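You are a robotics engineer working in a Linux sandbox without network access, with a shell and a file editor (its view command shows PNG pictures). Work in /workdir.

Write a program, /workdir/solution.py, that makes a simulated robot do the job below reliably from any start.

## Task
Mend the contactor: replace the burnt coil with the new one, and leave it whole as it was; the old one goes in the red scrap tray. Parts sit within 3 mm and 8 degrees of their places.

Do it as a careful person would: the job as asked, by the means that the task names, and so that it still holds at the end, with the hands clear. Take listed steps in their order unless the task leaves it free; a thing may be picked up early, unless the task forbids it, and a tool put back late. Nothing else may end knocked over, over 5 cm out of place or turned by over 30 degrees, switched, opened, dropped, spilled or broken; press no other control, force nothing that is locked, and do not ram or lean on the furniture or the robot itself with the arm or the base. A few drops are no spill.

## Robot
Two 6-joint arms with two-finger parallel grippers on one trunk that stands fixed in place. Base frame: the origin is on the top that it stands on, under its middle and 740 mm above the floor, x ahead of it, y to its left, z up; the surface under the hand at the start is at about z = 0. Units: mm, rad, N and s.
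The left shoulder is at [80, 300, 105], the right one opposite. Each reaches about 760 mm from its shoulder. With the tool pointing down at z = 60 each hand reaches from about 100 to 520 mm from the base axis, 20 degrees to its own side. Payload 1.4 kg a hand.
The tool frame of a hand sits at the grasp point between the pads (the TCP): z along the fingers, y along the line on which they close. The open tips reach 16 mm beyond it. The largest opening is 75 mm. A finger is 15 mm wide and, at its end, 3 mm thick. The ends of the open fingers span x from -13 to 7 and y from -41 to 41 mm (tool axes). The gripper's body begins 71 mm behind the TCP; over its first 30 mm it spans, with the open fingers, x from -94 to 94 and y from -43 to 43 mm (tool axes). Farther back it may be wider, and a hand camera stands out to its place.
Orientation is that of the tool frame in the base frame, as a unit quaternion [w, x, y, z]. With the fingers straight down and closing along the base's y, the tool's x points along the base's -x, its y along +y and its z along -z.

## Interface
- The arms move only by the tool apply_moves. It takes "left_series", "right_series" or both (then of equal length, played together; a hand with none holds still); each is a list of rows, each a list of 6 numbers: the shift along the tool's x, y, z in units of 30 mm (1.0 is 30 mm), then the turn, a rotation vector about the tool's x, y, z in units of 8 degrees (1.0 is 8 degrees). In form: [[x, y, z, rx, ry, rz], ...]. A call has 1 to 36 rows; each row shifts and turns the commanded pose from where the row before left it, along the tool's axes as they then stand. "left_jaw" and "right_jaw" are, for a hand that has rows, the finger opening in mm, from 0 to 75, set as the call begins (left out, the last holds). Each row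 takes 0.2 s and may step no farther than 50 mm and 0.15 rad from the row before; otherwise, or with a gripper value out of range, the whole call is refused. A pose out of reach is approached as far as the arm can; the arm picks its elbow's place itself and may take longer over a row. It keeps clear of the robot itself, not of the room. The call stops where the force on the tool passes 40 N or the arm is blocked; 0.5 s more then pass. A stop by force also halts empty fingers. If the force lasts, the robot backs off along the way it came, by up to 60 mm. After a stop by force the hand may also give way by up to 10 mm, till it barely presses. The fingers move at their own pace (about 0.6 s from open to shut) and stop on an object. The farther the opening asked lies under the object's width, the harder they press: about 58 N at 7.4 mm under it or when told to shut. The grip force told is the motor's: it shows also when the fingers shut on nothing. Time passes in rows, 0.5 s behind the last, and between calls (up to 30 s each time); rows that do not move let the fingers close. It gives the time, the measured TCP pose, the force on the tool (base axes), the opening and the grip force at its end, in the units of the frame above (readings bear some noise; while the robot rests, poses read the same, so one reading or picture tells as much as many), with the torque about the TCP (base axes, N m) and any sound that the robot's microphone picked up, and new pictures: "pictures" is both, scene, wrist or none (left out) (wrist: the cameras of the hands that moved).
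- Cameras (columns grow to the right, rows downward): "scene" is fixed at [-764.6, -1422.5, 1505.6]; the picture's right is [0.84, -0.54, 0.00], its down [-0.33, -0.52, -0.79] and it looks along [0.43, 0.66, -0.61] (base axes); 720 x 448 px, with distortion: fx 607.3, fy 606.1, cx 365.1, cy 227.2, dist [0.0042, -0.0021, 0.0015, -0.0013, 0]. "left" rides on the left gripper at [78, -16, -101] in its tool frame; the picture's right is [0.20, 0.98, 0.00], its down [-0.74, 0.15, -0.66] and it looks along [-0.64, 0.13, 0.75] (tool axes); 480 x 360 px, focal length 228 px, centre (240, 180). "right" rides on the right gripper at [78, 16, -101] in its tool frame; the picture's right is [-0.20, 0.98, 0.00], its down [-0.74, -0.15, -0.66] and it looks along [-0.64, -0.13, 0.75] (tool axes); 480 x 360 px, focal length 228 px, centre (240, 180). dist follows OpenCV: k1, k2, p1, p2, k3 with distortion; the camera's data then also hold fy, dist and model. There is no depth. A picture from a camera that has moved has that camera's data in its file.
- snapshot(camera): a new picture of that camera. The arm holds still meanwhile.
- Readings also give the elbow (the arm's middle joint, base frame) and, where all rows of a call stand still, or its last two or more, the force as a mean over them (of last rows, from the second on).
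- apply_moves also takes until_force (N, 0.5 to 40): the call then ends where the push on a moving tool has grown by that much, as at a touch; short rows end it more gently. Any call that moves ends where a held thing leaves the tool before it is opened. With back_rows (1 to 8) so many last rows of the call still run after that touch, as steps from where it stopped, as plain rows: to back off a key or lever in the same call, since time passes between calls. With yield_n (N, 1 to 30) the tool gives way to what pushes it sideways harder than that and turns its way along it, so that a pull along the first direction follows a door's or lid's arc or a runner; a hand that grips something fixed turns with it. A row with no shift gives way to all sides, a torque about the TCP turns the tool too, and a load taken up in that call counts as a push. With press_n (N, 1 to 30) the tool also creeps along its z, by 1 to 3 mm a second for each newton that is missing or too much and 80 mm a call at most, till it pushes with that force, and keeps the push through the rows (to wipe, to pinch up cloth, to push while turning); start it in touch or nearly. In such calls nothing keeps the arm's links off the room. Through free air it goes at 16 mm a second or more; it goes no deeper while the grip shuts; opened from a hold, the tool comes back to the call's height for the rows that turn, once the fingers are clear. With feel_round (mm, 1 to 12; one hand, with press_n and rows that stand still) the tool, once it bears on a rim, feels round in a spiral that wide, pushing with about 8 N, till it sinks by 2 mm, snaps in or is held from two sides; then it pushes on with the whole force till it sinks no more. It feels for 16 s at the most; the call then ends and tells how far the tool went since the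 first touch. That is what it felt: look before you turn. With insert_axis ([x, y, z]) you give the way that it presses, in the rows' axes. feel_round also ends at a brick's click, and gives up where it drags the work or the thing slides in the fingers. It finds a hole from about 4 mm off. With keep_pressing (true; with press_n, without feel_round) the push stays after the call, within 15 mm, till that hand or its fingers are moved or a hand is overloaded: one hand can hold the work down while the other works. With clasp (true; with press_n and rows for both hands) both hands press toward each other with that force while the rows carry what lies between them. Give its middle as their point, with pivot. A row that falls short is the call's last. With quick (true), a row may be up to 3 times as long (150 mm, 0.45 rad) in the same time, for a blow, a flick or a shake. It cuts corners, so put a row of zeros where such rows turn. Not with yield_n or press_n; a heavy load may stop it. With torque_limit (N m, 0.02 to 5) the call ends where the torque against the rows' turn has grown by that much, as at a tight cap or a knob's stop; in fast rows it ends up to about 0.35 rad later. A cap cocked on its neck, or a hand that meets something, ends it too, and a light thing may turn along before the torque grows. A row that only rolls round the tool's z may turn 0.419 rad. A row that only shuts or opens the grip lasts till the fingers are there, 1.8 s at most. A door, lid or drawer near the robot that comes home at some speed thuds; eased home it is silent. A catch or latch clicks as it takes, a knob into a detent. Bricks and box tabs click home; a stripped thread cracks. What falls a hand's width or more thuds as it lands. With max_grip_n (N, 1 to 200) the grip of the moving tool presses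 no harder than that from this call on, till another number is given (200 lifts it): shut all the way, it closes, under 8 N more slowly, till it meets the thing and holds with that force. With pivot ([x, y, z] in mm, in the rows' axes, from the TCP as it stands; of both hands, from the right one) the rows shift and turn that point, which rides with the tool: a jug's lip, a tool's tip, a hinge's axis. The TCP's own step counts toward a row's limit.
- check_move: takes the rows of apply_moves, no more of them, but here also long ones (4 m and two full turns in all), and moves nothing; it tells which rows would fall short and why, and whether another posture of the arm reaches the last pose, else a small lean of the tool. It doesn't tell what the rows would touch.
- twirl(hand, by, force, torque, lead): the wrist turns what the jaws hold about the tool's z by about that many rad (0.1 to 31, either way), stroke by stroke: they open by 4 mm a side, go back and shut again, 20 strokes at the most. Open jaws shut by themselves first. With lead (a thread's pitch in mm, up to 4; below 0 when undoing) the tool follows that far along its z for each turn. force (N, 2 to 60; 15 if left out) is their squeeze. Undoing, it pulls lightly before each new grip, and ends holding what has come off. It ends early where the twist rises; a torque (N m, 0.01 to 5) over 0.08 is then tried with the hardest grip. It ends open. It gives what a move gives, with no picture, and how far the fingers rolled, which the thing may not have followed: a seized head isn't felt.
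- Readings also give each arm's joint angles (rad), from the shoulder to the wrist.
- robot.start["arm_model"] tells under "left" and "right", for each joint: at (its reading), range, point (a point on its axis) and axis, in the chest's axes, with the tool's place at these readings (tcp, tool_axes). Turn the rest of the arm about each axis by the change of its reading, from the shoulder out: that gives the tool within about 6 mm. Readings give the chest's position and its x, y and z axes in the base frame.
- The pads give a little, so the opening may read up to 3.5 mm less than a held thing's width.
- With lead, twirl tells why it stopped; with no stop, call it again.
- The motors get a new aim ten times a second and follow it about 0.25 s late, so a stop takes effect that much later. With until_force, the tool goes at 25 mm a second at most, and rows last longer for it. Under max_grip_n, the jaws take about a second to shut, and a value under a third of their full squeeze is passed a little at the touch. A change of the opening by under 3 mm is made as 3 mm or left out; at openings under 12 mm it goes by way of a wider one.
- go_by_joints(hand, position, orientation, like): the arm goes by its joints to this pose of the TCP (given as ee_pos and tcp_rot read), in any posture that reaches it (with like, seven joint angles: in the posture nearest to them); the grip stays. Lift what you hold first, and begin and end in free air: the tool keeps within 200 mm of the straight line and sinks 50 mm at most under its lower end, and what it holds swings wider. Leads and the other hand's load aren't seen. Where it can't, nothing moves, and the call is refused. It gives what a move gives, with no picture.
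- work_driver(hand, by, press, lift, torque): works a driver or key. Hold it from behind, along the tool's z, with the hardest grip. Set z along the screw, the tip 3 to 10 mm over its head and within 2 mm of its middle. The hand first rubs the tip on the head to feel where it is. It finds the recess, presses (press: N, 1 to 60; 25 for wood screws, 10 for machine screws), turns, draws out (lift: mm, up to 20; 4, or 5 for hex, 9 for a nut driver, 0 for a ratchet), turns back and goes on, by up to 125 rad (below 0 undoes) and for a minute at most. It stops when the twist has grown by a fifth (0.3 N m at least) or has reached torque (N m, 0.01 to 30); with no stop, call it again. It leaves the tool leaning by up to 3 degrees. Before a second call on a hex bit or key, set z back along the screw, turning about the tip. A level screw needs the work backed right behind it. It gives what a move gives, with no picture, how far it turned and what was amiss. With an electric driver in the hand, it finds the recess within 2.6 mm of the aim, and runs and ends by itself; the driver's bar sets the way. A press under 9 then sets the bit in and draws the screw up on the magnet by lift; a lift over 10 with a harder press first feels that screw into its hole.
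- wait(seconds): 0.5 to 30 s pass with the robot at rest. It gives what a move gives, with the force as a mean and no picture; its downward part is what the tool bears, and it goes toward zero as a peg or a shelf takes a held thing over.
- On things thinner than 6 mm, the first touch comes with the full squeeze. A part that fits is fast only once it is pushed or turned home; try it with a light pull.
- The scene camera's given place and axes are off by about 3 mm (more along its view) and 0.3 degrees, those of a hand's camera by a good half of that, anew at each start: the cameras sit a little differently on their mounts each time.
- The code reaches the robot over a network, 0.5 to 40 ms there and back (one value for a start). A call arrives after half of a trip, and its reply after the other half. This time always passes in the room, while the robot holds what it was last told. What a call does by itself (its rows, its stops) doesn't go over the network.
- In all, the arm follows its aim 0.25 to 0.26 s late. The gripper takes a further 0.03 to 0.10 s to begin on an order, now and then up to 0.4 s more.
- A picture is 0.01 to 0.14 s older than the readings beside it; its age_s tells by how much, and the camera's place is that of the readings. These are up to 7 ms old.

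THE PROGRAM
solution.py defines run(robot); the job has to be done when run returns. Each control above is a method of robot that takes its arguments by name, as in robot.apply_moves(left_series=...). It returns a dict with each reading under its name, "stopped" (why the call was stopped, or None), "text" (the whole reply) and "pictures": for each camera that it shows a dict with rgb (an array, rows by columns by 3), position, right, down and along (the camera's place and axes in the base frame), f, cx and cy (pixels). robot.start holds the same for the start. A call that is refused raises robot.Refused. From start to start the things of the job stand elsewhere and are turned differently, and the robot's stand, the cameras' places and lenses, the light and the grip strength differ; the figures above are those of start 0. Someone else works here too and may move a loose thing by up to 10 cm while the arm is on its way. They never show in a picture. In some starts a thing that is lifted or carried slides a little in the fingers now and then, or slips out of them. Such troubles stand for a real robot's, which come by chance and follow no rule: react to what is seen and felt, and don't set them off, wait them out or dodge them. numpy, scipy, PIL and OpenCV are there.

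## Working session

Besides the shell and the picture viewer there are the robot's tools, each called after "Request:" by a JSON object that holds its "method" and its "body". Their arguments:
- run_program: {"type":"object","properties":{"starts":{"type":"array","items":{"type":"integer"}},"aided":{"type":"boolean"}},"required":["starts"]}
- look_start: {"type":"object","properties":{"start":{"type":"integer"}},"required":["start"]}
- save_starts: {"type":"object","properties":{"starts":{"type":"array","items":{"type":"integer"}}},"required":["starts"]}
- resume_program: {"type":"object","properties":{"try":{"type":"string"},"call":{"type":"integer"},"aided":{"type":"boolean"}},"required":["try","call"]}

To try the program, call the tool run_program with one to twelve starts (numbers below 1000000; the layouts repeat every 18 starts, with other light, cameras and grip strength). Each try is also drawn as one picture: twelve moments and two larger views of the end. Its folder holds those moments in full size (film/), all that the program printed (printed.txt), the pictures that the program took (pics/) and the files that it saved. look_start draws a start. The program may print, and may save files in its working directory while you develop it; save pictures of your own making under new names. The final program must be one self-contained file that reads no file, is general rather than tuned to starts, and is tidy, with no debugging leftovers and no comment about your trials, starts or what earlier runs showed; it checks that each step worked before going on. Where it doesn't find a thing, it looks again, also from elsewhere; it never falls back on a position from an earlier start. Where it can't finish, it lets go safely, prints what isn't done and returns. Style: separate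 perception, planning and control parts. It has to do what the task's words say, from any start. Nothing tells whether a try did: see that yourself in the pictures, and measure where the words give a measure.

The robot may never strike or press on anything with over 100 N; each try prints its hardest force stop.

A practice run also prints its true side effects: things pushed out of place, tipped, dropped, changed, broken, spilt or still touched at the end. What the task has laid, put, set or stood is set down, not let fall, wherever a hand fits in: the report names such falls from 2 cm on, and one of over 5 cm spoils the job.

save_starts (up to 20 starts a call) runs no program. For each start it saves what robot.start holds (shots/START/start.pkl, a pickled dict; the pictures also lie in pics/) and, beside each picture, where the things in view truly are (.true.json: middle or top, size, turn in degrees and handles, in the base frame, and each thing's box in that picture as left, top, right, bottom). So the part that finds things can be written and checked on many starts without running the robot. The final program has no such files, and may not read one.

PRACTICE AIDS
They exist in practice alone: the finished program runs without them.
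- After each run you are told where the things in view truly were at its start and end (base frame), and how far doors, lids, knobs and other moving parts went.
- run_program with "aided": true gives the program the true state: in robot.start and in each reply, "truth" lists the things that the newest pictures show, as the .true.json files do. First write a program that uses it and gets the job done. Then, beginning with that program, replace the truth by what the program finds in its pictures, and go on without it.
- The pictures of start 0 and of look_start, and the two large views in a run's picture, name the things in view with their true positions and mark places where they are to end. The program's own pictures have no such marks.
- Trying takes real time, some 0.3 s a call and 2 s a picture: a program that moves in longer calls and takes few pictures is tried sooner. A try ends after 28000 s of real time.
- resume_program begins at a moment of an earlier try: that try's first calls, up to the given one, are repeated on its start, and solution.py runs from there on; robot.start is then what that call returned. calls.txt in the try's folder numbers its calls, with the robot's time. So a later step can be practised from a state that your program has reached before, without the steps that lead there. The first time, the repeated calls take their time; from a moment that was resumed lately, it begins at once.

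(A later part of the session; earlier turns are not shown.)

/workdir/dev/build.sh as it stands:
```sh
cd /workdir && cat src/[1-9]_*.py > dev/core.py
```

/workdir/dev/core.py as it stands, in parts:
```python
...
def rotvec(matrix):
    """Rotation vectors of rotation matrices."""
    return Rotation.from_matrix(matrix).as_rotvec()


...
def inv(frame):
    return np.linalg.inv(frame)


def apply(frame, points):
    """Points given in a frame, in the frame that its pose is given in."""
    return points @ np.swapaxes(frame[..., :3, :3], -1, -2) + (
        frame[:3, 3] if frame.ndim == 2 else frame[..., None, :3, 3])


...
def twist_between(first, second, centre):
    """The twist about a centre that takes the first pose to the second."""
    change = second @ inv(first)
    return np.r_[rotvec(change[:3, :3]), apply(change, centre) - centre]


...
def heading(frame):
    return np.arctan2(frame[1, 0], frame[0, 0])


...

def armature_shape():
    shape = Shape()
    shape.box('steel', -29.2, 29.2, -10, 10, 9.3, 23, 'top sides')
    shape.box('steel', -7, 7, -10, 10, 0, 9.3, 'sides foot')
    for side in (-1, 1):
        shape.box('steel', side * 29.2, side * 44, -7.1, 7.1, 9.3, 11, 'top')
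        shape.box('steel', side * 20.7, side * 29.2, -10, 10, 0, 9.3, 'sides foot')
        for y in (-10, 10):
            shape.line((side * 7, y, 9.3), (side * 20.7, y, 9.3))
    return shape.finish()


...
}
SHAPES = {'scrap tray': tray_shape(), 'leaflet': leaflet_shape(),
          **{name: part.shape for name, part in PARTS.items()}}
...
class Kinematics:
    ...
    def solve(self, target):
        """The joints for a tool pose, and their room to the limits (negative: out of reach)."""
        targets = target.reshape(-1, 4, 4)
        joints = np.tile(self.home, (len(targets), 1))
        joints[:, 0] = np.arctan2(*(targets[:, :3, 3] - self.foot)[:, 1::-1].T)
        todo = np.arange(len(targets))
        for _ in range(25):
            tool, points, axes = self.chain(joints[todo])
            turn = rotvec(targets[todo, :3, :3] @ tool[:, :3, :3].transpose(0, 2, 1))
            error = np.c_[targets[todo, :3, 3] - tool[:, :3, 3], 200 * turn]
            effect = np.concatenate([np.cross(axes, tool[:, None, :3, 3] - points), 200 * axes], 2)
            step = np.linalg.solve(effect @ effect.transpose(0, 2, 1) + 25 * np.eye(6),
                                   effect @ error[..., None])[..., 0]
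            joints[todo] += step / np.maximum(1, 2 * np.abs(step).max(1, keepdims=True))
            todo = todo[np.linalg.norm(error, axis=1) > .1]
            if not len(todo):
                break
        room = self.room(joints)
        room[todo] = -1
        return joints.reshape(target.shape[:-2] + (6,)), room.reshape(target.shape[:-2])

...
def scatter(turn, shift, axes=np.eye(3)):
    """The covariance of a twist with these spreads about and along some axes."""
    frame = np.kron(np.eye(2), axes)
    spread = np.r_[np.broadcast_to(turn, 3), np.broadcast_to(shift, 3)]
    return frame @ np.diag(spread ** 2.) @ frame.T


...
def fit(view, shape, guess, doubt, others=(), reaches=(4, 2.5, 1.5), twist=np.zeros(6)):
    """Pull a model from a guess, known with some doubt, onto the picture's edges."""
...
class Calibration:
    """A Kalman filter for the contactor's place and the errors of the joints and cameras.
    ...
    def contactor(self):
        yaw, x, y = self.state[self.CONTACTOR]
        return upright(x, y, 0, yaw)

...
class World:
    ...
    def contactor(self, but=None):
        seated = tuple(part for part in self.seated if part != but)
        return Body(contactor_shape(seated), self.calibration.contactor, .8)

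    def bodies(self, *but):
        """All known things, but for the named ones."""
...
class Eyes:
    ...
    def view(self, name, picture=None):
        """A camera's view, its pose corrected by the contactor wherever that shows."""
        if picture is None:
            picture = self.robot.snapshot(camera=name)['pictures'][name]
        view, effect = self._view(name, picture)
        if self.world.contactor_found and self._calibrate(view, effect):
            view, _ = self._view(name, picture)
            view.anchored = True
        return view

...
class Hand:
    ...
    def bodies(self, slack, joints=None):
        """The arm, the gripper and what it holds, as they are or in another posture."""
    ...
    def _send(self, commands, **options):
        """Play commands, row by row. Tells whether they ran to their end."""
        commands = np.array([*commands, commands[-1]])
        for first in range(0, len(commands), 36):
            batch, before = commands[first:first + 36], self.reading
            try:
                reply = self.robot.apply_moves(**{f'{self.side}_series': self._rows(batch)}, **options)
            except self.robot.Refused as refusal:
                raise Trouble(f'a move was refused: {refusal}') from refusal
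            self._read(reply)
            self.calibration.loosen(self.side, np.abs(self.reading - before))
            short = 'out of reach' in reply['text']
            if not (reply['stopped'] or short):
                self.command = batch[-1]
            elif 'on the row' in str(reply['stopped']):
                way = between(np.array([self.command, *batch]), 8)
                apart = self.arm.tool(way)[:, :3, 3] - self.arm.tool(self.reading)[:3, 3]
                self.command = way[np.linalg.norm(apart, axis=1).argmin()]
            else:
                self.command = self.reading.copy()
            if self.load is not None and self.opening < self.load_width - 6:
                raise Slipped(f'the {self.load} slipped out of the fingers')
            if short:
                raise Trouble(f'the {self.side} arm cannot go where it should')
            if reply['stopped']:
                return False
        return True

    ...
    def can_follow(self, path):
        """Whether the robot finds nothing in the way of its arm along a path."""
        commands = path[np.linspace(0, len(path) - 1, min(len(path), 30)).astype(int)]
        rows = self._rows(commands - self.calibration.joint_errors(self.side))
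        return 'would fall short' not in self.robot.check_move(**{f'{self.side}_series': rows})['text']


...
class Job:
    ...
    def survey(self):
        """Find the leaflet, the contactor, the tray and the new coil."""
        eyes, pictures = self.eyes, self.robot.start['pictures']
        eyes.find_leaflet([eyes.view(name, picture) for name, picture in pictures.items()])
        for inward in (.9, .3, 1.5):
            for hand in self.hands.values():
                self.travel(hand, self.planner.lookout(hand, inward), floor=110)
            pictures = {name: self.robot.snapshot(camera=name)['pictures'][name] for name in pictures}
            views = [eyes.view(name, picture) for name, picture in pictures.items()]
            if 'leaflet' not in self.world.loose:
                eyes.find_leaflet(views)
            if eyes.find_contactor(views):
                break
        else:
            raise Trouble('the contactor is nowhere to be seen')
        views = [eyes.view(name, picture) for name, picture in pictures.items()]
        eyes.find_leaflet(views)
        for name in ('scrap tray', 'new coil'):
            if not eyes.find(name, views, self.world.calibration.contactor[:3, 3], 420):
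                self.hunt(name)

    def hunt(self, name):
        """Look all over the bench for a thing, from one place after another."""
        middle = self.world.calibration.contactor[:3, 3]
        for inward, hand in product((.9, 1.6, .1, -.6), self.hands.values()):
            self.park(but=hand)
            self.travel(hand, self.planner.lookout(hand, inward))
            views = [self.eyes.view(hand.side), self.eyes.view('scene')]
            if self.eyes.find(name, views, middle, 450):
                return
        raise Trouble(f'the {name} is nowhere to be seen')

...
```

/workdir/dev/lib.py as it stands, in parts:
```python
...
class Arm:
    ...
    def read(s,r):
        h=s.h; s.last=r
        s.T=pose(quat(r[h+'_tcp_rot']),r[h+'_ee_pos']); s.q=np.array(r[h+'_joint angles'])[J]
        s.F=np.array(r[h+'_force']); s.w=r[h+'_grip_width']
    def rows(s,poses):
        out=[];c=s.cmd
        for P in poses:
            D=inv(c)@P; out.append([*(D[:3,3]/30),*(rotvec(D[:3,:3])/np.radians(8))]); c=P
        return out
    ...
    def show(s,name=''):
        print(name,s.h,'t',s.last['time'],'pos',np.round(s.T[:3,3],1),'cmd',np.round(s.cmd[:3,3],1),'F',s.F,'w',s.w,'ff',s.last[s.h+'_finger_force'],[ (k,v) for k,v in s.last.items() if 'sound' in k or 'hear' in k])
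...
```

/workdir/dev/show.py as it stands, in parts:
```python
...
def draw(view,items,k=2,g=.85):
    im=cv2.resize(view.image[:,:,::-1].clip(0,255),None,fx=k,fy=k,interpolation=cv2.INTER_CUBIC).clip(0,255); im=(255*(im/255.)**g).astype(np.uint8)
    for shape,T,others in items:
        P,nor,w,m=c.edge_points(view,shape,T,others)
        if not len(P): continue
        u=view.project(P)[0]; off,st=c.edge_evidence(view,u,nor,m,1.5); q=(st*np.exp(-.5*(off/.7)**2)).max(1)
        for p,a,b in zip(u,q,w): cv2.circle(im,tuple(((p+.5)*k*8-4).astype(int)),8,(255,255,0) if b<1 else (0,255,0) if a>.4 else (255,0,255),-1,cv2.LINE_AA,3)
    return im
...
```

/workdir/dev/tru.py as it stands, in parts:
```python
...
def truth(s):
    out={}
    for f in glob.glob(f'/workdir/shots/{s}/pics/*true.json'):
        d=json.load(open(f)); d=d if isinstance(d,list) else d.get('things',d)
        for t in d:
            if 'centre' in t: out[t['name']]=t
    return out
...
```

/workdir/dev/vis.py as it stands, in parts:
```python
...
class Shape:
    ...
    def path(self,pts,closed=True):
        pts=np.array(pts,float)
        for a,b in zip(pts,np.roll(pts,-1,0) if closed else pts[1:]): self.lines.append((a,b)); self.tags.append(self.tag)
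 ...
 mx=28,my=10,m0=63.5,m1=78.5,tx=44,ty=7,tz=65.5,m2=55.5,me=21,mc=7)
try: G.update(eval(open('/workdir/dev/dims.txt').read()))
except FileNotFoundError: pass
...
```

```bash
cd /workdir; cat > dev/shim.py <<'EOF'
"""development wrapper: logs calls, estimates against the truth, and overlays"""
import sys,time,pickle,traceback,os,functools
sys.path.insert(0,'/workdir/dev')
import numpy as np, cv2
import core as c, show
np.set_printoptions(precision=2,suppress=True,linewidth=200)
NAMES={'cover':'contactor cover','armature':'steel armature','scrap tray':'red scrap tray','leaflet':'contactor leaflet'}
class S: log=None; n=0; t=0; truth={}; pic=0; job=None; depth=0; draw=True
def log(*a):
    print(f'[{S.n:3d} t{S.t:6.1f}]','  '*S.depth,*a,file=S.log,flush=True)
class Robot:
    def __init__(s,r):
        s.r=r; s.start=r.start; s.Refused=r.Refused; s.note(r.start)
    def note(s,rep):
        if 'time' in rep: S.t=rep['time']
        for t in rep.get('truth') or []:
            if 'centre' in t: S.truth[t['name']]=(S.n,t)
    def __getattr__(s,name):
        f=getattr(s.r,name)
        def g(**k):
            S.n+=1
            try: rep=f(**k)
            except s.r.Refused as e:
                log('REFUSED',name,e); raise
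            s.note(rep)
            if name=='apply_moves':
                h='left' if 'left_series' in k else 'right'; rows=np.array(k[h+'_series'])
                opts={a:b for a,b in k.items() if 'series' not in a}
                log(f'move {h} {len(rows)}r d={rows[:,:3].sum(0)*30} {opts or ""} -> {np.array(rep[h+"_ee_pos"])} F{np.array(rep[h+"_force"])} w{rep[h+"_grip_width"]} g{rep[h+"_finger_force"]}',
                    ('HEARD '+str(rep['heard'])) if rep.get('heard') else '', ('STOP '+str(rep['stopped'])) if rep['stopped'] else '', 'REACH' if 'out of reach' in rep['text'] else '')
            elif name=='check_move':
                if 'short' in rep['text']: log('check',rep['text'][:300])
            elif name=='snapshot':
                cam=k['camera']; S.pic=S.n
                log('snapshot',cam)
            else: log(name,k,rep.get('text','')[:200])
            return rep
        return g
def err(name,T):
    t=S.truth.get(NAMES.get(name,name))
    if not t or t[0]<S.pic: return ''
    t=t[1]; ctr=c.apply(T,c.SHAPES[name].centre)
    dy=(np.degrees(c.heading(T))-t['yaw']-90+45)%90-45
    return f'ERR {ctr-np.array(t["centre"])} yaw {dy:.1f}'
def desc(T):
    return f'{T[:3,3]} yaw {np.degrees(c.heading(T)):.1f} tilt {np.degrees(np.arccos(min(1,abs(T[2,2])))):.1f}'
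def overlay(tag,view,items):
    if not S.draw: return
    os.makedirs('ov',exist_ok=True)
    cv2.imwrite(f'ov/{S.n:03d}_{tag.replace(" ","_")}.jpg',show.draw(view,items,2),[cv2.IMWRITE_JPEG_QUALITY,88])
def hook(cls,name,after=None,before=False):
    f=getattr(cls,name)
    @functools.wraps(f)
    def g(self,*a,**k):
        if before:
            log('>',name,*[x for x in a if isinstance(x,(str,int,float))],*[x.side for x in a if isinstance(x,c.Hand)]); S.depth+=1
        try: r=f(self,*a,**k)
        except c.Trouble as e:
            if before and not getattr(e,'logged',0): log('TROUBLE',repr(e)); e.logged=1
            raise
        finally:
            if before: S.depth-=1
        if after: after(self,r,*a,**k)
        return r
    setattr(cls,name,g)
def install():
    exec(open('/workdir/dev/hooks.py').read(),globals())
def run(robot):
    S.log=open('log.txt','w'); install(); t0=time.process_time()
    try: c.run(Robot(robot))
    except Exception:
        tb=traceback.format_exc(); log(tb); print(tb[-700:])
    print(f'calls {S.n} time {S.t:.0f} cpu {time.process_time()-t0:.0f}')
EOF
cat > dev/hooks.py <<'EOF'
for _n in [n for n,v in vars(c.Job).items() if callable(v) and not n.startswith('_') and n not in('travel_to',)]:
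    hook(c.Job,_n,before=True)
for _n in ('go','feel_down','bear_down','grasp','release'):
    if hasattr(c.Hand,_n): hook(c.Hand,_n,before=True)
_track=c.track
def track(view,shape,guess,doubt,others=(),*a,**k):
    m=_track(view,shape,guess,doubt,others,*a,**k); S.last=(view,shape,guess,m,others); return m
c.track=track
_upd=c.Calibration.update
def upd(self,J,tw,info):
    r=_upd(self,J,tw,info); S.upd=(tw,r); return r
c.Calibration.update=upd
def a_view(self,view,name,picture=None):
    w=self.world
    if w.contactor_found:
        b=w.contactor(); m=c.fit(view,b.shape,b.pose,c.scatter(.001,.1),w.bodies('contactor'),(1.5,))
        tw,ok=getattr(S,'upd',None) or (np.zeros(6),None); S.upd=None
        log(f'view {name} anchored={view.anchored} q={m.quality:.2f} n={m.support:.0f} innov {np.degrees(tw[:3])} {tw[3:]} {ok} C={desc(b.pose)}')
        overlay('view_'+name,view,[(b.shape,b.pose,w.bodies('contactor'))])
hook(c.Eyes,'view',a_view)
_locate=c.locate
def locate(views,shape,middle,radius,stances,others=(),*a,**k):
    s=_locate(views,shape,middle,radius,stances,others,*a,**k)
    name=([n for n,v in c.SHAPES.items() if v is shape]+['contactor'])[0]
    if s is None: log('locate',name,radius,'None')
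    else:
        log(f'locate {name} r{radius} score {s.score:.2f} q {s.match.quality:.2f} n {s.match.support:.0f} {desc(s.match.pose)}',err(name,s.match.pose) if name in c.SHAPES else '')
        overlay('loc_'+name,s.view,[(shape,s.match.pose,others)])
    return s
c.locate=locate
def a_held(self,q,hand,view,*a,**k):
    view,shape,guess,m,others=S.last; tw=c.twist_between(guess,m.pose,c.apply(guess,shape.centre))
    rel=c.inv(self.world.calibration.contactor)@m.pose
    log(f'held {hand.load} q {m.quality:.2f} n {m.support:.0f} change {np.degrees(tw[:3])} {tw[3:]} rel {rel[:3,3]} {np.degrees(c.rotvec(rel[:3,:3]))}',err(hand.load,m.pose))
    overlay('held_'+hand.load,view,[(shape,m.pose,others)])
hook(c.Eyes,'measure_held',a_held)
def a_seated(self,r,name,view,*a,**k):
    view,shape,guess,m,others=S.last; rel=c.inv(guess)@m.pose
    log(f'seated {name} q {m.quality:.2f} n {m.support:.0f} rel {rel[:3,3]} {np.degrees(c.rotvec(rel[:3,:3]))}',err(name,m.pose))
    overlay('seated_'+name,view,[(shape,m.pose,others)])
hook(c.Eyes,'measure_seated',a_seated)
def a_tr(self,plans,name,place,*a,**k):
    for p in plans[:2]:
        log(f'plan {name}->{place} cost {p.cost:.1f} {p.hand.side} w{p.width} grip-tilt {np.degrees(np.arccos(-p.grip[2,2])):.0f} final={p.final} target {desc(p.target)}')
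hook(c.Planner,'transfers',a_tr)
EOF
cp solution.py dev/probe_old.py
cat > solution.py <<'EOF'
import sys; sys.path.insert(0,'/workdir/dev')
from shim import run
EOF
sed -i 's/for inward in (.9, .3, 1.5):/for inward in (.9, .3, 1.3):/; s/product((.9, 1.6, .1, -.6)/product((.9, 1.35, .1, -.6)/' src/5_job.py
sh dev/build.sh; python -c "
import sys; sys.path.insert(0,'/workdir/dev'); import shim; shim.install(); print('ok')"
```

```text
ok
```

Request:
{"method": "run_program", "body": {"starts": [3], "aided": true}}

```text
start 3: the program ran to its end; ended at 209 s after 116 calls; force stops 0; side effects: none; picture: runs/010_start3/film.png
truly, at the start (base frame, mm): new coil middle [231.0, 180.0, 15.0], turned -43.0 degrees; contact carrier middle [300.0, 50.0, 91.0], turned -90.0 degrees; contactor cover middle [300.0, 50.0, 70.0], turned -90.0 degrees; red scrap tray top [320.0, -220.0, 3.0], turned -90.0 degrees; red scrap tray middle [320.0, -220.0, 20.0], turned -90.0 degrees; parts box middle [620.0, -420.0, 25.0], turned -96.0 degrees; contactor leaflet middle [535.0, -32.0, 133.0], turned -86.0 degrees
truly, at the end (base frame, mm): new coil middle [231.0, 180.0, 15.0], turned -43.0 degrees; steel armature middle [150.0, -128.0, 12.0], turned 180.0 degrees; contact carrier middle [154.0, 17.0, 20.0], turned -180.0 degrees; contactor cover middle [364.0, 287.0, 44.0], turned -90.0 degrees; burnt coil middle [319.0, -219.0, 18.0], turned -62.0 degrees; red scrap tray top [320.0, -220.0, 3.0], turned -90.0 degrees; red scrap tray middle [320.0, -220.0, 20.0], turned -90.0 degrees; contactor leaflet middle [535.0, -32.0, 133.0], turned -86.0 degrees; parts box middle [620.0, -420.0, 25.0], turned -96.0 degrees
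done: cover to the bench
done: contact carrier to the bench
done: armature to the bench
^^^^^^^^
  File "/workdir/dev/core.py", line 1539, in work
    self.bring(name, place)
    ~~~~~~~~~~^^^^^^^^^^^^^
  File "/workdir/dev/shim.py", line 57, in g
    try: r=f(self,*a,**k)
           ~^^^^^^^^^^^^^
  File "/workdir/dev/core.py", line 1532, in bring
    self.put_down(plan.hand, plan.target, place if plan.final else 'bench')
    ~~~~~~~~~~~~~^^^^^^^^^^^^^^^^^^^^^^^^^^^^^^^^^^^^^^^^^^^^^^^^^^^^^^^^^^
  File "/workdir/dev/shim.py", line 57, in g
    try: r=f(self,*a,**k)
           ~^^^^^^^^^^^^^
  File "/workdir/dev/core.py", line 1481, in put_down
    raise Trouble(f'the {name} does not show where it was set down')
core.Trouble: the burnt coil does not show where it was set down

calls 116 time 209 cpu 32
```

```bash
cd /workdir; cut -c1-230 runs/010_start3/log.txt | head -330
```

```text
[  0 t   0.0]  > work
[  0 t   0.0]    > survey
[  0 t   0.0]      locate leaflet r330 score 2.47 q 0.72 n 442 [531.85 -28.08  -6.67] yaw 4.4 tilt 0.5 ERR [-2.82  3.34 -6.17] yaw 0.4
[  0 t   0.0]      > travel left
[  1 t   6.1]        move left 12r d=[ 142.68 -100.84  -74.31]  -> [224.4 261.6 185.1] F[1.7 0.4 1.4] w75.0 g0.1   
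[  1 t   6.1]      > travel right
[  2 t   9.1]        move right 12r d=[142.9  100.82 -70.27]  -> [ 226.7 -262.7  186.8] F[ 0.4 -0.2  0.3] w75.0 g0.1   
[  3 t   9.1]      snapshot scene
[  4 t   9.1]      snapshot right
[  5 t   9.1]      snapshot left
[  5 t   9.1]      locate contactor r380 score 3.94 q 0.72 n 384 [294.58  52.97   0.83] yaw 0.0 tilt 0.1 
[  5 t   9.1]      view scene anchored=True q=0.72 n=386 innov [ 0.12 -0.01 -0.  ] [-0.05 -0.13  0.97] True C=[294.4   51.65   0.  ] yaw 0.0 tilt 0.0
[  5 t   9.1]      view right anchored=True q=0.68 n=159 innov [ 1.03 -0.93  2.43] [-4.42 14.05  5.7 ] True C=[295.82  54.58   0.  ] yaw 0.1 tilt 0.0
[  5 t   9.1]      view left anchored=True q=0.74 n=304 innov [ 0.42 -0.45  0.31] [ 9.18 -4.41  0.79] True C=[298.34  51.4    0.  ] yaw 0.0 tilt 0.0
[  5 t   9.1]      locate leaflet r330 score 3.45 q 0.74 n 442 [531.46 -29.35  -6.83] yaw 4.4 tilt 0.4 ERR [-3.18  2.18 -6.33] yaw 0.4
[  5 t   9.1]      locate scrap tray r420 score 1.75 q 0.65 n 244 [ 319.23 -216.56   -6.47] yaw 0.2 tilt 1.4 ERR [-1.25  3.3  -6.47] yaw 0.2
[  5 t   9.1]      locate new coil r420 score 3.13 q 0.65 n 73 [225.72 180.65   0.03] yaw 46.8 tilt 0.1 ERR [-5.29  0.63  0.11] yaw -0.2
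[  5 t   9.1]    > bring cover bench
[  5 t   9.1]      > take cover bench
[  5 t   9.1]        > approach cover bench
[  5 t   9.1]          plan cover->bench cost 4.4 left w58 grip-tilt 25 final=True target [358.34 291.4    0.  ] yaw 0.0 tilt 0.0
[  5 t   9.1]          plan cover->bench cost 4.6 left w58 grip-tilt 20 final=True target [358.34 291.4    0.  ] yaw 0.0 tilt 0.0
[  5 t   9.1]          > park
[  5 t   9.1]            > travel right
[  6 t  29.2]              move right 12r d=[  71.73 -123.47  -22.88]  -> [ 215.1 -400.   183. ] F[ 1.4  0.4 -1.1] w75.0 g0.1   
[  7 t  29.2]          > travel left
[  8 t  32.4]            move left 13r d=[-140.96 -150.08   39.69]  -> [298.7  46.1 179. ] F[-1.6  2.  -2.1] w75.0 g0.0   
[  8 t  32.4]          > look_at cover left
[  9 t  32.4]            snapshot left
[  9 t  32.4]            view left anchored=True q=0.88 n=371 innov [-0.94 -0.23  0.22] [-0.95 -2.94  2.89] True C=[298.65  52.16   0.  ] yaw -0.0 tilt 0.0
[  9 t  32.4]        > go
[ 10 t  34.8]          move left 6r d=[19.58  2.27 27.63]  -> [297.3  45.3 144.5] F[ 2.2 -1.5  0.9] w75.0 g0.1   
[ 11 t  36.1]          move left 4r d=[-6.69 -2.14 -4.07]  -> [298.2  44.5 145.6] F[-0.5  1.4 -0.8] w75.0 g0.1   
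[ 11 t  36.1]        > look_at cover left
[ 12 t  36.1]          snapshot left
[ 12 t  36.1]          view left anchored=True q=0.79 n=534 innov [-0.11 -0.01  0.14] [ 0.09  0.58 -0.17] True C=[298.39  52.31   0.  ] yaw -0.0 tilt 0.0
[ 12 t  36.1]        > feel_down
[ 13 t  40.4]          move left 18r d=[33.    6.68 65.89] {'until_force': 6} -> [299.   44.9  84.6] F[-0.6  0.3  0.9] w75.0 g0.0   
[ 13 t  40.4]        > look_at cover left
[ 14 t  40.4]          snapshot left
[ 14 t  40.4]          view left anchored=True q=0.65 n=750 innov [ 0.12 -0.15  0.27] [ 0.33  0.84 -0.8 ] True C=[298.21  52.35   0.  ] yaw -0.0 tilt 0.0
[ 14 t  40.4]        > grasp cover 58
[ 15 t  42.2]          move left 4r d=[0. 0. 0.] {'left_jaw': 48.0} -> [299.   44.8  84.3] F[-0.5 -1.4  1.2] w57.8 g55.3   
[ 15 t  42.2]        > unsnap left
[ 16 t  43.5]          move left 4r d=[-1.76 -0.05 -3.59]  -> [298.9  44.7  84.4] F[-0.8  0.   0.7] w57.8 g55.0   
[ 17 t  44.9]          move left 4r d=[-1.76 -0.05 -3.59]  -> [299.   44.8  84.5] F[-0.6  1.6 -3.6] w57.8 g55.1   
[ 18 t  46.2]          move left 4r d=[-1.76 -0.05 -3.59]  -> [298.9  44.7  84.7] F[-1.2  3.1 -5. ] w57.8 g55.0   
[ 19 t  47.5]          move left 4r d=[-1.76 -0.05 -3.59]  -> [298.6  44.4  84.8] F[ 0.2  4.6 -8.4] w57.8 g54.2   
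[ 20 t  48.9]          move left 4r d=[-1.76 -0.05 -3.59]  -> [298.6  44.1  85.3] F[-0.7  3.5 -9.8] w57.8 g54.9   
[ 21 t  50.2]          move left 4r d=[-1.76 -0.05 -3.59]  -> [298.3  44.2  85.5] F[  0.4   2.9 -12. ] w57.8 g55.1   
[ 22 t  51.5]          move left 4r d=[-1.76 -0.05 -3.59]  -> [297.8  44.2  85.6] F[  1.5   3.7 -14.8] w57.8 g55.0   
[ 23 t  52.8]          move left 4r d=[-1.76 -0.05 -3.59]  -> [296.7  46.7 101.7] F[ 1.3 -0.6 -2.5] w57.8 g55.3 HEARD pop  
[ 24 t  54.2]          move left 4r d=[ 1.42 -1.15  1.6 ]  -> [296.8  47.  101.6] F[-0.4 -0.5 -2.3] w57.8 g54.6   
[ 24 t  54.2]        > draw_up 98 True left
[ 24 t  54.2]          > go 3 8
[ 25 t  55.9]            move left 6r d=[ -9.82  -1.25 -17.51]  -> [297.3  46.8 117.2] F[ 0.3  0.4 -2.2] w57.8 g54.9   
[ 26 t  57.2]            move left 4r d=[-5.7  -1.28 -2.74]  -> [299.1  47.  121.9] F[-0.7 -0.3 -2.6] w57.8 g54.8   
[ 26 t  57.2]          > go 3 8
[ 27 t  59.0]            move left 6r d=[ -4.07   0.2  -17.23]  -> [297.   48.1 141.2] F[ 0.6 -0.6 -3.2] w57.8 g55.2   
[ 27 t  59.0]          > go 3 8
[ 28 t  60.5]            move left 5r d=[ -8.83  -2.12 -11.4 ]  -> [299.2  45.8 159.5] F[-0.6  1.4 -3.3] w57.8 g55.0   
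[ 28 t  60.5]          > go 3 8
[ 29 t  62.2]            move left 6r d=[ -9.77   0.62 -19.35]  -> [298.8  46.7 180.8] F[-1.6  1.4 -2.8] w57.8 g55.0   
[ 29 t  62.2]      > put_down bench left
[ 29 t  62.2]        > travel left
[ 30 t  66.1]          move left 17r d=[-15.79 241.89 110.55]  -> [356.6 285.5  80.5] F[ 1.2 -0.5 -0.9] w57.8 g55.1   
[ 31 t  66.1]        snapshot left
[ 31 t  66.1]        view left anchored=False q=0.09 n=48 innov [0. 0. 0.] [0. 0. 0.] None C=[298.21  52.35   0.  ] yaw -0.0 tilt 0.0
[ 31 t  66.1]        held cover q 0.53 n 546 change [-0.46 -1.7  -0.05] [0.5  0.96 0.05] rel [ 54.17 236.07  22.94] [-1.34 -0.15 -0.25] ERR [-4.7   4.44 -0.03] yaw -0.3
[ 31 t  66.1]        > go 4
[ 32 t  68.1]          move left 4r d=[-6.96  0.1  -1.89]  -> [360.7 285.3  84.7] F[-1.3  0.1 -3.6] w57.8 g55.0   
[ 32 t  68.1]        > feel_down
[ 33 t  70.7]          move left 10r d=[17.26  1.81 28.8 ] {'until_force': 6} -> [360.4 286.7  57.8] F[-1.  -0.4 -1.3] w57.8 g54.9   
[ 33 t  70.7]        > bear_down
[ 34 t  72.0]          move left 4r d=[ 1.6  -0.06  3.67]  -> [362.7 286.6  57.2] F[ 0.1  0.5 -0.1] w57.8 g54.9   
[ 35 t  73.3]          move left 4r d=[ 1.6  -0.06  3.67]  -> [364.1 286.7  56.9] F[0.5 0.  5.6] w57.8 g55.0   
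[ 35 t  73.3]        > release
[ 36 t  74.8]          move left 5r d=[-5.44 -0.58 -4.98]  -> [364.2 286.4  57.2] F[1.7 0.  2.2] w57.8 g55.0   
[ 37 t  77.2]          move left 4r d=[-0. -0.  0.] {'left_jaw': 75.0} -> [364.1 286.7  57.1] F[ 0.2 -0.5  0.2] w74.7 g0.0   
[ 37 t  77.2]        > go 6
[ 38 t  79.7]          move left 10r d=[-39.46   0.6  -77.48]  -> [366.1 286.6 137.1] F[ 1.2 -0.5 -0.5] w74.7 g0.1   
[ 39 t  79.7]        snapshot left
[ 39 t  79.7]        view left anchored=False q=0.00 n=0 innov [0. 0. 0.] [0. 0. 0.] None C=[298.21  52.35   0.  ] yaw -0.0 tilt 0.0
[ 39 t  79.7]        locate cover r25 score 1.86 q 0.94 n 269 [359.73 292.03  -0.33] yaw 0.2 tilt 0.6 ERR [-4.21  4.6  -0.28] yaw 0.2
[ 39 t  79.7]    > bring contact carrier bench
[ 39 t  79.7]      > take contact carrier bench
[ 39 t  79.7]        > approach contact carrier bench
[ 39 t  79.7]          plan contact carrier->bench cost 4.3 left w36 grip-tilt 15 final=True target [148.21  22.35   0.  ] yaw -90.0 tilt 0.0
[ 39 t  79.7]          plan contact carrier->bench cost 4.5 left w36 grip-tilt 20 final=True target [148.21  22.35   0.  ] yaw -60.0 tilt 0.0
[ 39 t  79.7]          > park
[ 39 t  79.7]            > travel right
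[ 41 t  82.0]          move left 4r d=[0. 0. 0.] {'left_jaw': 58.0} -> [366.6 286.5 138. ] F[ 0.1  0.6 -0.4] w57.8 g0.0   
[ 41 t  82.0]          > travel left
[ 42 t  85.5]            move left 15r d=[  60.68 -238.34  -30.13]  -> [299.8  45.7 157.8] F[ 1.5 -0.2  0.3] w57.8 g0.1   
[ 42 t  85.5]          > look_at contact carrier left
[ 43 t  85.5]            snapshot left
[ 43 t  85.5]            view left anchored=True q=0.86 n=258 innov [-0.23  0.28 -0.21] [-1.02 -1.3   1.44] True C=[298.33  52.29   0.  ] yaw -0.0 tilt 0.0
[ 43 t  85.5]        > go
[ 44 t  87.6]          move left 5r d=[ 6.07 -1.22 15.72]  -> [299.7  44.4 142.5] F[1.  0.4 1.6] w57.8 g0.1   
[ 45 t  88.9]          move left 4r d=[2.81 2.51 0.08]  -> [297.6  45.1 142.1] F[-0.5 -0.1  0.7] w57.8 g0.1   
[ 45 t  88.9]        > look_at contact carrier left
[ 46 t  88.9]          snapshot left
[ 46 t  88.9]          view left anchored=True q=0.84 n=292 innov [0.04 0.42 0.11] [ 0.61  1.35 -1.12] True C=[298.2   52.32   0.  ] yaw -0.0 tilt 0.0
[ 46 t  88.9]        > feel_down
[ 47 t  92.2]          move left 13r d=[ 9.48  2.18 46.22] {'until_force': 6} -> [299.2  47.4  96.5] F[-1.  -0.1  1.2] w57.8 g0.0   
[ 47 t  92.2]        > look_at contact carrier left
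[ 48 t  92.2]          snapshot left
[ 48 t  92.2]          view left anchored=True q=0.85 n=402 innov [-0.15 -0.2   0.04] [ 0.52 -0.2  -0.31] True C=[298.07  52.31   0.  ] yaw 0.0 tilt 0.0
[ 48 t  92.2]        > go 1.2
[ 49 t  93.7]          move left 4r d=[ 2.84 -3.5   2.03]  -> [299.1  44.6  93.8] F[ 1.  -0.4  1. ] w57.8 g0.2   
[ 50 t  95.0]          move left 4r d=[-0.65  4.72 -0.42]  -> [299.9  46.6  93.4] F[ 1.4 -1.2  0.4] w57.8 g0.0   
[ 50 t  95.0]        > grasp contact carrier 36
[ 51 t  96.7]          move left 4r d=[ 0.  0. -0.] {'left_jaw': 26.0} -> [299.7  46.6  93.3] F[0.  0.7 0.7] w35.1 g53.9   
[ 51 t  96.7]        > draw_up 26 True left
[ 51 t  96.7]          > go 3 8
[ 52 t  98.7]            move left 7r d=[ -9.6   -4.92 -23.76]  -> [299.6  45.3 107.4] F[ 0.  -0.1 -1.5] w35.1 g54.1   
[ 52 t  98.7]          > go 3 8
[ 53 t 100.2]            move left 5r d=[ -2.48  -0.6  -12.13]  -> [299.3  46.2 119.3] F[ 0.4 -0.6 -2.1] w35.1 g54.7   
[ 53 t 100.2]      > put_down bench left
[ 53 t 100.2]        > travel left
[ 54 t 105.1]          move left 22r d=[ 116.54 -108.87   52.91]  -> [145.9  18.4  51.2] F[0.2 0.5 0.7] w35.1 g54.8   
[ 55 t 105.1]        snapshot left
[ 55 t 105.1]        view left anchored=True q=0.70 n=512 innov [-0.12  0.01  0.27] [ 1.5  -5.04  0.32] True C=[295.46  50.74   0.  ] yaw 0.2 tilt 0.0
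[ 55 t 105.1]        held contact carrier q 0.60 n 282 change [-0.65  0.81 -0.31] [-0.62  1.07  0.23] rel [-151.62  -22.85   28.83] [ -0.49   0.4  -90.73] ERR [-5.89  1.32  1.08] yaw -0.5
[ 55 t 105.1]        > go 4
[ 56 t 107.4]          move left 4r d=[-7.42  8.47 -3.6 ]  -> [150.9  14.9  51.3] F[-0.2  1.8 -0.2] w35.1 g55.3   
[ 56 t 107.4]        > feel_down
[ 57 t 109.9]          move left 10r d=[ 9.7  -4.68 29.7 ] {'until_force': 6} -> [150.   13.1  25.3] F[ 0.  -0.3  0.6] w35.1 g54.5   
[ 57 t 109.9]        > bear_down
[ 58 t 111.2]          move left 4r d=[ 1.04 -0.04  3.86]  -> [150.3  11.6  24.7] F[ 0.5 -0.3  1.9] w35.1 g54.3   
[ 59 t 112.5]          move left 4r d=[ 1.04 -0.04  3.86]  -> [150.2   9.   24.3] F[-0.4  0.7  5.9] w35.1 g54.5   
[ 59 t 112.5]        > release
[ 60 t 114.1]          move left 5r d=[-4.97 -0.22 -4.96]  -> [149.8   8.7  24.5] F[0.4 1.  4.3] w35.1 g54.1   
[ 61 t 116.4]          move left 4r d=[-0.  0.  0.] {'left_jaw': 57.0} -> [150.4   8.8  24.8] F[ 0.   0.3 -0.2] w57.2 g0.1   
[ 61 t 116.4]        > go 6
[ 62 t 118.8]          move left 9r d=[-26.4    2.84 -68.62]  -> [150.9   8.   86.5] F[ 0.  -0.8 -1.6] w57.2 g0.0   
[ 63 t 118.8]        snapshot left
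[ 63 t 118.8]        view left anchored=True q=0.71 n=496 innov [-0.15  0.09  0.07] [0.37 1.1  1.24] True C=[295.59  50.76   0.  ] yaw 0.2 tilt 0.0
[ 63 t 118.8]        locate contact carrier r25 score 1.06 q 0.74 n 370 [149.34  17.05   0.88] yaw -90.0 tilt 0.7 ERR [-4.63  0.28  0.13] yaw -0.0
[ 63 t 118.8]    > bring armature bench
[ 63 t 118.8]      > take armature bench
[ 63 t 118.8]        > approach armature bench
[ 63 t 118.8]          plan armature->bench cost 4.9 left w20 grip-tilt 15 final=True target [ 145.59 -129.24    0.  ] yaw -90.0 tilt 0.0
[ 63 t 118.8]          plan armature->bench cost 5.4 left w20 grip-tilt 10 final=True target [ 145.59 -129.24    0.  ] yaw -60.0 tilt 0.0
[ 63 t 118.8]          > park
[ 63 t 118.8]            > travel right
[ 65 t 121.5]          move left 4r d=[ 0. -0.  0.] {'left_jaw': 42.0} -> [150.6   7.9  86.8] F[ 1.4  0.4 -1.1] w42.2 g0.1   
[ 65 t 121.5]          > travel left
[ 66 t 126.3]            move left 21r d=[-83.26 124.63 -12.15]  -> [299.9  43.7 126.2] F[ 0.8 -1.9  0.3] w42.2 g0.0   
[ 66 t 126.3]          > look_at armature left
[ 67 t 126.3]            snapshot left
[ 67 t 126.3]            view left anchored=True q=0.85 n=338 innov [ 0.14  0.35 -0.24] [-1.44  0.11 -1.08] True C=[295.56  50.76   0.  ] yaw 0.2 tilt 0.0
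[ 67 t 126.3]        > go
[ 68 t 128.4]          move left 5r d=[ 5.97  1.01 20.84]  -> [299.7  44.1 109.2] F[-0.8  0.   1.5] w42.2 g0.0   
[ 68 t 128.4]        > look_at armature left
[ 69 t 128.4]          snapshot left
[ 69 t 128.4]          view left anchored=True q=0.84 n=382 innov [ 0.16 -0.01 -0.06] [-0.52  0.48 -0.89] True C=[295.56  50.76   0.  ] yaw 0.2 tilt 0.0
[ 69 t 128.4]        > feel_down
[ 70 t 130.9]          move left 9r d=[ 8.53  1.03 25.45] {'until_force': 6} -> [300.2  43.8  83.5] F[ 0.6 -0.9  1.2] w42.2 g0.0   
[ 70 t 130.9]        > look_at armature left
[ 71 t 130.9]          snapshot left
[ 71 t 130.9]          view left anchored=True q=0.82 n=442 innov [-0.24 -0.37 -0.12] [ 0.46 -0.58  0.28] True C=[295.48  50.69   0.  ] yaw 0.2 tilt 0.0
[ 71 t 130.9]        > go 1.2
[ 72 t 132.4]          move left 4r d=[ 1.05 -0.88 -3.8 ]  -> [298.5  43.3  81.1] F[ 0.6 -2.4  3. ] w42.2 g0.0   
[ 72 t 132.4]        > grasp armature 20
[ 73 t 133.9]          move left 4r d=[ 0.  0. -0.] {'left_jaw': 10.0} -> [298.2  44.7  81.1] F[ 1.2 -1.   0.6] w19.6 g53.1   
[ 73 t 133.9]        > draw_up 26 True left
[ 73 t 133.9]          > go 3 8
[ 74 t 135.6]            move left 6r d=[ -7.79  -2.69 -17.19]  -> [297.7  45.7  92.2] F[ 0.1  0.6 -2. ] w19.6 g54.1   
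[ 74 t 135.6]          > go 3 8
[ 75 t 137.4]            move left 6r d=[ -5.75  -1.09 -15.16]  -> [299.6  45.  107.3] F[-0.8  0.7 -2.2] w19.6 g54.3   
[ 75 t 137.4]      > put_down bench left
[ 75 t 137.4]        > travel left
[ 76 t 142.3]          move left 22r d=[  15.29 -232.04   61.49]  -> [ 145.1 -132.5   54.6] F[ 0.2 -1.3 -2.2] w19.6 g54.0   
[ 77 t 142.3]        snapshot left
[ 77 t 142.3]        view left anchored=False q=0.00 n=0 innov [0. 0. 0.] [0. 0. 0.] None C=[295.48  50.69   0.  ] yaw 0.2 tilt 0.0
[ 77 t 142.3]        held armature q 0.72 n 102 change [ 0.64 -0.05  0.23] [-0.58  0.02 -1.41] rel [-150.28 -176.69   28.1 ] [  1.14   0.76 -89.42] ERR [-5.15 -1.84  4.6 ] yaw -0.2
[ 77 t 142.3]        > go 4
[ 78 t 144.0]          move left 4r d=[-2.11  2.42 -1.45]  -> [ 146.  -134.    50.9] F[ 0.4 -2.  -1.9] w19.6 g53.5   
[ 79 t 145.3]          move left 4r d=[-9.01 -2.57 -9.95]  -> [ 143.5 -135.5   56.3] F[ 0.2 -1.4 -2.4] w19.6 g53.7   
[ 79 t 145.3]        > feel_down
[ 80 t 148.4]          move left 13r d=[19.48  5.07 40.72] {'until_force': 6} -> [ 146.  -134.6   30.7] F[0.3 0.1 1.4] w19.6 g53.7   
[ 80 t 148.4]        > bear_down
[ 81 t 149.8]          move left 4r d=[ 1.12 -0.02  3.84]  -> [ 146.  -134.6   30.5] F[ 1.1 -1.2  4.8] w19.6 g53.4   
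[ 82 t 151.1]          move left 4r d=[ 1.12 -0.02  3.84]  -> [ 145.9 -134.7   30.3] F[ 0.6 -0.1  6.7] w19.6 g53.9   
[ 82 t 151.1]        > release
[ 83 t 152.6]          move left 5r d=[-1.49 -0.07 -7.33]  -> [ 146.2 -134.6   30.6] F[-0.4 -1.1  3.3] w19.6 g53.4   
[ 84 t 155.0]          move left 4r d=[0. 0. 0.] {'left_jaw': 41.0} -> [ 144.9 -134.8   31.1] F[-0.7  0.2 -0.1] w40.7 g0.1   
[ 84 t 155.0]        > go 6
[ 85 t 157.1]          move left 8r d=[-21.74   1.26 -56.08]  -> [ 147.4 -136.2   75.9] F[-0.1 -0.5 -0.8] w40.7 g0.0   
[ 86 t 157.1]        snapshot left
[ 86 t 157.1]        view left anchored=False q=0.00 n=0 innov [0. 0. 0.] [0. 0. 0.] None C=[295.48  50.69   0.  ] yaw 0.2 tilt 0.0
[ 86 t 157.1]        locate armature r25 score 2.28 q 0.69 n 127 [ 146.94 -129.85    1.24] yaw -89.3 tilt 0.4 ERR [-3.06 -1.78  0.74] yaw 0.7
[ 86 t 157.1]    > bring burnt coil scrap tray
[ 86 t 157.1]      > take burnt coil scrap tray
[ 86 t 157.1]        > approach burnt coil scrap tray
[ 86 t 157.1]          plan burnt coil->scrap tray cost 2.1 right w46 grip-tilt 15 final=True target [ 319.23 -216.56   -3.47] yaw 30.2 tilt 1.4
[ 86 t 157.1]          plan burnt coil->scrap tray cost 2.5 right w46 grip-tilt 20 final=True target [ 319.23 -216.56   -3.47] yaw 30.2 tilt 1.4
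[ 86 t 157.1]          > park
[ 86 t 157.1]            > travel left
[ 87 t 164.4]              move left 28r d=[ 420.18  461.91 -252.7 ]  -> [216.4 406.6 183.8] F[0.8 0.3 0.8] w40.7 g0.1   
[ 89 t 165.9]          move right 4r d=[0. 0. 0.] {'right_jaw': 68.0} -> [ 214.9 -400.3  182.5] F[-0.7  0.1 -0.9] w68.0 g0.0   
[ 89 t 165.9]          > travel right
[ 90 t 171.1]            move right 23r d=[-64.6  460.32 119.21]  -> [286.3  59.7 103.6] F[-1.4 -2.5 -1. ] w68.0 g0.0   
[ 90 t 171.1]          > look_at burnt coil right
[ 91 t 171.1]            snapshot right
[ 91 t 171.1]            view right anchored=True q=0.70 n=457 innov [0.03 1.31 0.24] [ 8.5  -8.66  0.36] True C=[296.61  51.41   0.  ] yaw 0.4 tilt 0.0
[ 91 t 171.1]        > go
[ 92 t 173.4]          move right 6r d=[ -4.1  -15.2   23.38]  -> [298.7  51.   86.1] F[-0.7  0.7  0.9] w68.0 g0.1   
[ 93 t 174.8]          move right 4r d=[-1.72  5.49 -7.17]  -> [297.6  53.1  86.9] F[-1.  -1.2 -1.1] w68.0 g0.0   
[ 94 t 176.1]          move right 4r d=[ -5.1   -2.03 -10.57]  -> [299.6  53.5  92.4] F[1.5 1.4 0. ] w68.0 g0.0   
[ 95 t 177.4]          move right 4r d=[ 6.61 -0.06  6.37]  -> [297.   52.7  87.6] F[1.2 2.1 0.6] w68.0 g0.1   
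[ 95 t 177.4]        > look_at burnt coil right
[ 96 t 177.4]          snapshot right
[ 96 t 177.4]          view right anchored=True q=0.69 n=498 innov [ 0.23 -0.03 -0.03] [-0.19  0.03  0.61] True C=[296.49  51.28   0.  ] yaw 0.4 tilt 0.0
[ 96 t 177.4]        > feel_down
[ 97 t 180.3]          move right 11r d=[ 7.25 -1.11 36.37] {'until_force': 6} -> [298.5  54.7  59.2] F[0.3 0.1 1.1] w68.0 g0.0   
[ 97 t 180.3]        > look_at burnt coil right
[ 98 t 180.3]          snapshot right
[ 98 t 180.3]          view right anchored=True q=0.70 n=521 innov [ 0.04 -0.32 -0.05] [ 1.42 -1.01 -0.8 ] True C=[296.24  51.09   0.  ] yaw 0.3 tilt 0.0
[ 98 t 180.3]        > go 1.2
[ 99 t 181.8]          move right 4r d=[ 1.6  -4.53  3.52]  -> [296.7  51.7  54.9] F[-1.  -1.4 -0.4] w68.0 g0.0   
[100 t 183.1]          move right 4r d=[-5.45 -0.62 -6.48]  -> [298.9  50.5  54.5] F[0.6 1.6 0.7] w68.0 g0.1   
[101 t 184.5]          move right 4r d=[-0.97  3.72 -3.82]  -> [299.1  50.6  54.7] F[-0.3  0.6 -0.6] w68.0 g0.1   
[102 t 185.8]          move right 4r d=[ 2.79  3.93 -3.92]  -> [297.5  52.8  57.3] F[ 0.2  0.3 -0.6] w68.0 g0.0   
[102 t 185.8]        > grasp burnt coil 46
[103 t 187.3]          move right 4r d=[ 0. -0.  0.] {'right_jaw': 36.0} -> [297.7  53.2  57.3] F[0.1 0.1 0. ] w45.2 g52.6   
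[103 t 187.3]        > draw_up 46 True right
[103 t 187.3]          > go 3 8
[104 t 189.1]            move right 6r d=[ -7.58  -1.65 -21.82]  -> [298.1  50.5  77.7] F[ 0.6  0.4 -0.8] w45.2 g52.4   
[104 t 189.1]          > go 3 8
[105 t 190.8]            move right 6r d=[ -3.06   1.87 -23.39]  -> [296.   51.1 100.4] F[-0.9 -1.1 -2.3] w45.2 g52.0   
[105 t 190.8]      > put_down scrap tray right
[105 t 190.8]        > travel right
[106 t 194.5]          move right 16r d=[  53.68 -255.54    5.86]  -> [ 319.5 -215.9   82.3] F[-0.1  0.  -0.1] w45.2 g52.4   
[107 t 194.5]        snapshot right
[107 t 194.5]        view right anchored=True q=0.74 n=252 innov [0.04 0.35 0.26] [ 0.92  3.72 -3.7 ] True C=[297.04  51.61   0.  ] yaw 0.5 tilt 0.0
[107 t 194.5]        held burnt coil q 0.38 n 207 change [ 0.14 -0.01  0.28] [-1.2  -1.06  0.33] rel [  18.26 -269.82   57.84] [ 0.32 -0.88 29.88] ERR [-0.67 -0.19 -0.09] yaw 1.4
[108 t 194.5]        snapshot right
[108 t 194.5]        view right anchored=True q=0.75 n=248 innov [0.19 0.01 0.18] [ 1.1   2.32 -1.29] True C=[297.3  51.8   0. ] yaw 0.5 tilt 0.0
[108 t 194.5]        locate scrap tray r25 score 0.96 q 0.68 n 194 [ 319.22 -220.28   -0.77] yaw -0.6 tilt 1.5 ERR [-1.31 -0.32 -0.78] yaw -0.6
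[108 t 194.5]        > travel right
[108 t 194.5]        > go 4
[109 t 197.1]          move right 5r d=[ -5.42  -4.69 -13.08]  -> [ 319.6 -218.5   88.3] F[-0.6 -0.2 -1.9] w45.2 g52.7   
[109 t 197.1]        > feel_down
[110 t 201.0]          move right 17r d=[22.44  5.69 65.18] {'until_force': 6} -> [ 319.2 -216.3   28. ] F[-0.1 -0.2  0.2] w45.2 g52.6   
[110 t 201.0]        > bear_down
[111 t 202.3]          move right 4r d=[ 1.16 -0.07  3.83]  -> [ 319.2 -216.3   27.7] F[0.1 0.5 3.6] w45.2 g52.8   
[112 t 203.6]          move right 4r d=[ 1.16 -0.07  3.83]  -> [ 319.2 -216.2   27.6] F[ 0.5 -1.4  7.6] w45.2 g51.9   
[112 t 203.6]        > release
[113 t 205.2]          move right 5r d=[-2.86 -0.   -7.33]  -> [ 319.4 -216.3   27.9] F[ 1.6 -0.1  4. ] w45.2 g52.3   
[114 t 206.7]          move right 4r d=[ 0. -0. -0.] {'right_jaw': 67.0} -> [ 319.4 -216.3   27.9] F[ 0.4 -0.5  0.7] w67.3 g0.0   
[114 t 206.7]        > go 6
[115 t 209.0]          move right 9r d=[-25.29   0.02 -65.5 ]  -> [ 321.3 -215.5   89.4] F[-0.8 -1.1 -0.7] w67.3 g0.0   
[116 t 209.0]        snapshot right
[116 t 209.0]        view right anchored=True q=0.77 n=237 innov [ 0.24 -0.05  0.3 ] [ 0.74  2.86 -1.44] True C=[297.48  51.93   0.  ] yaw 0.6 tilt 0.0
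[116 t 209.0]        locate burnt coil r25 score 0.53 q 0.25 n 208 [ 318.17 -220.65    5.02] yaw 28.2 tilt 1.1 ERR [-1.13 -1.67  2.1 ] yaw 0.2
[116 t 209.0]        locate burnt coil r160 score 0.64 q 0.21 n 202 [ 323.28 -219.4    -1.31] yaw 29.1 tilt 0.2 ERR [ 4.26 -0.44 -4.24] yaw 1.1
[116 t 209.0]        TROUBLE Trouble('the burnt coil does not show where it was set down')
[116 t 209.0]  Traceback (most recent call last):
  File "/workdir/dev/shim.py", line 70, in run
    try: c.run(Robot(robot))
         ~~~~~^^^^^^^^^^^^^^
  File "/workdir/dev/core.py", line 1545, in run
    Job(robot).work()
    ~~~~~~~~~~~~~~~^^
  File "/workdir/dev/shim.py", line 57, in g
    try: r=f(self,*a,**k)
           ~^^^^^^^^^^^^^
  File "/workdir/dev/core.py", line 1539, in work
    self.bring(name, place)
    ~~~~~~~~~~^^^^^^^^^^^^^
  File "/workdir/dev/shim.py", line 57, in g
    try: r=f(self,*a,**k)
           ~^^^^^^^^^^^^^
  File "/workdir/dev/core.py", line 1532, in bring
    self.put_down(plan.hand, plan.target, place if plan.final else 'bench')
    ~~~~~~~~~~~~~^^^^^^^^^^^^^^^^^^^^^^^^^^^^^^^^^^^^^^^^^^^^^^^^^^^^^^^^^^
  File "/workdir/dev/shim.py", line 57, in g
    try: r=f(self,*a,**k)
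           ~^^^^^^^^^^^^^
  File "/workdir/dev/core.py", line 1481, in put_down
    raise Trouble(f'the {name} does not show where it was set down')
core.Trouble: the burnt coil does not show where it was set down
```

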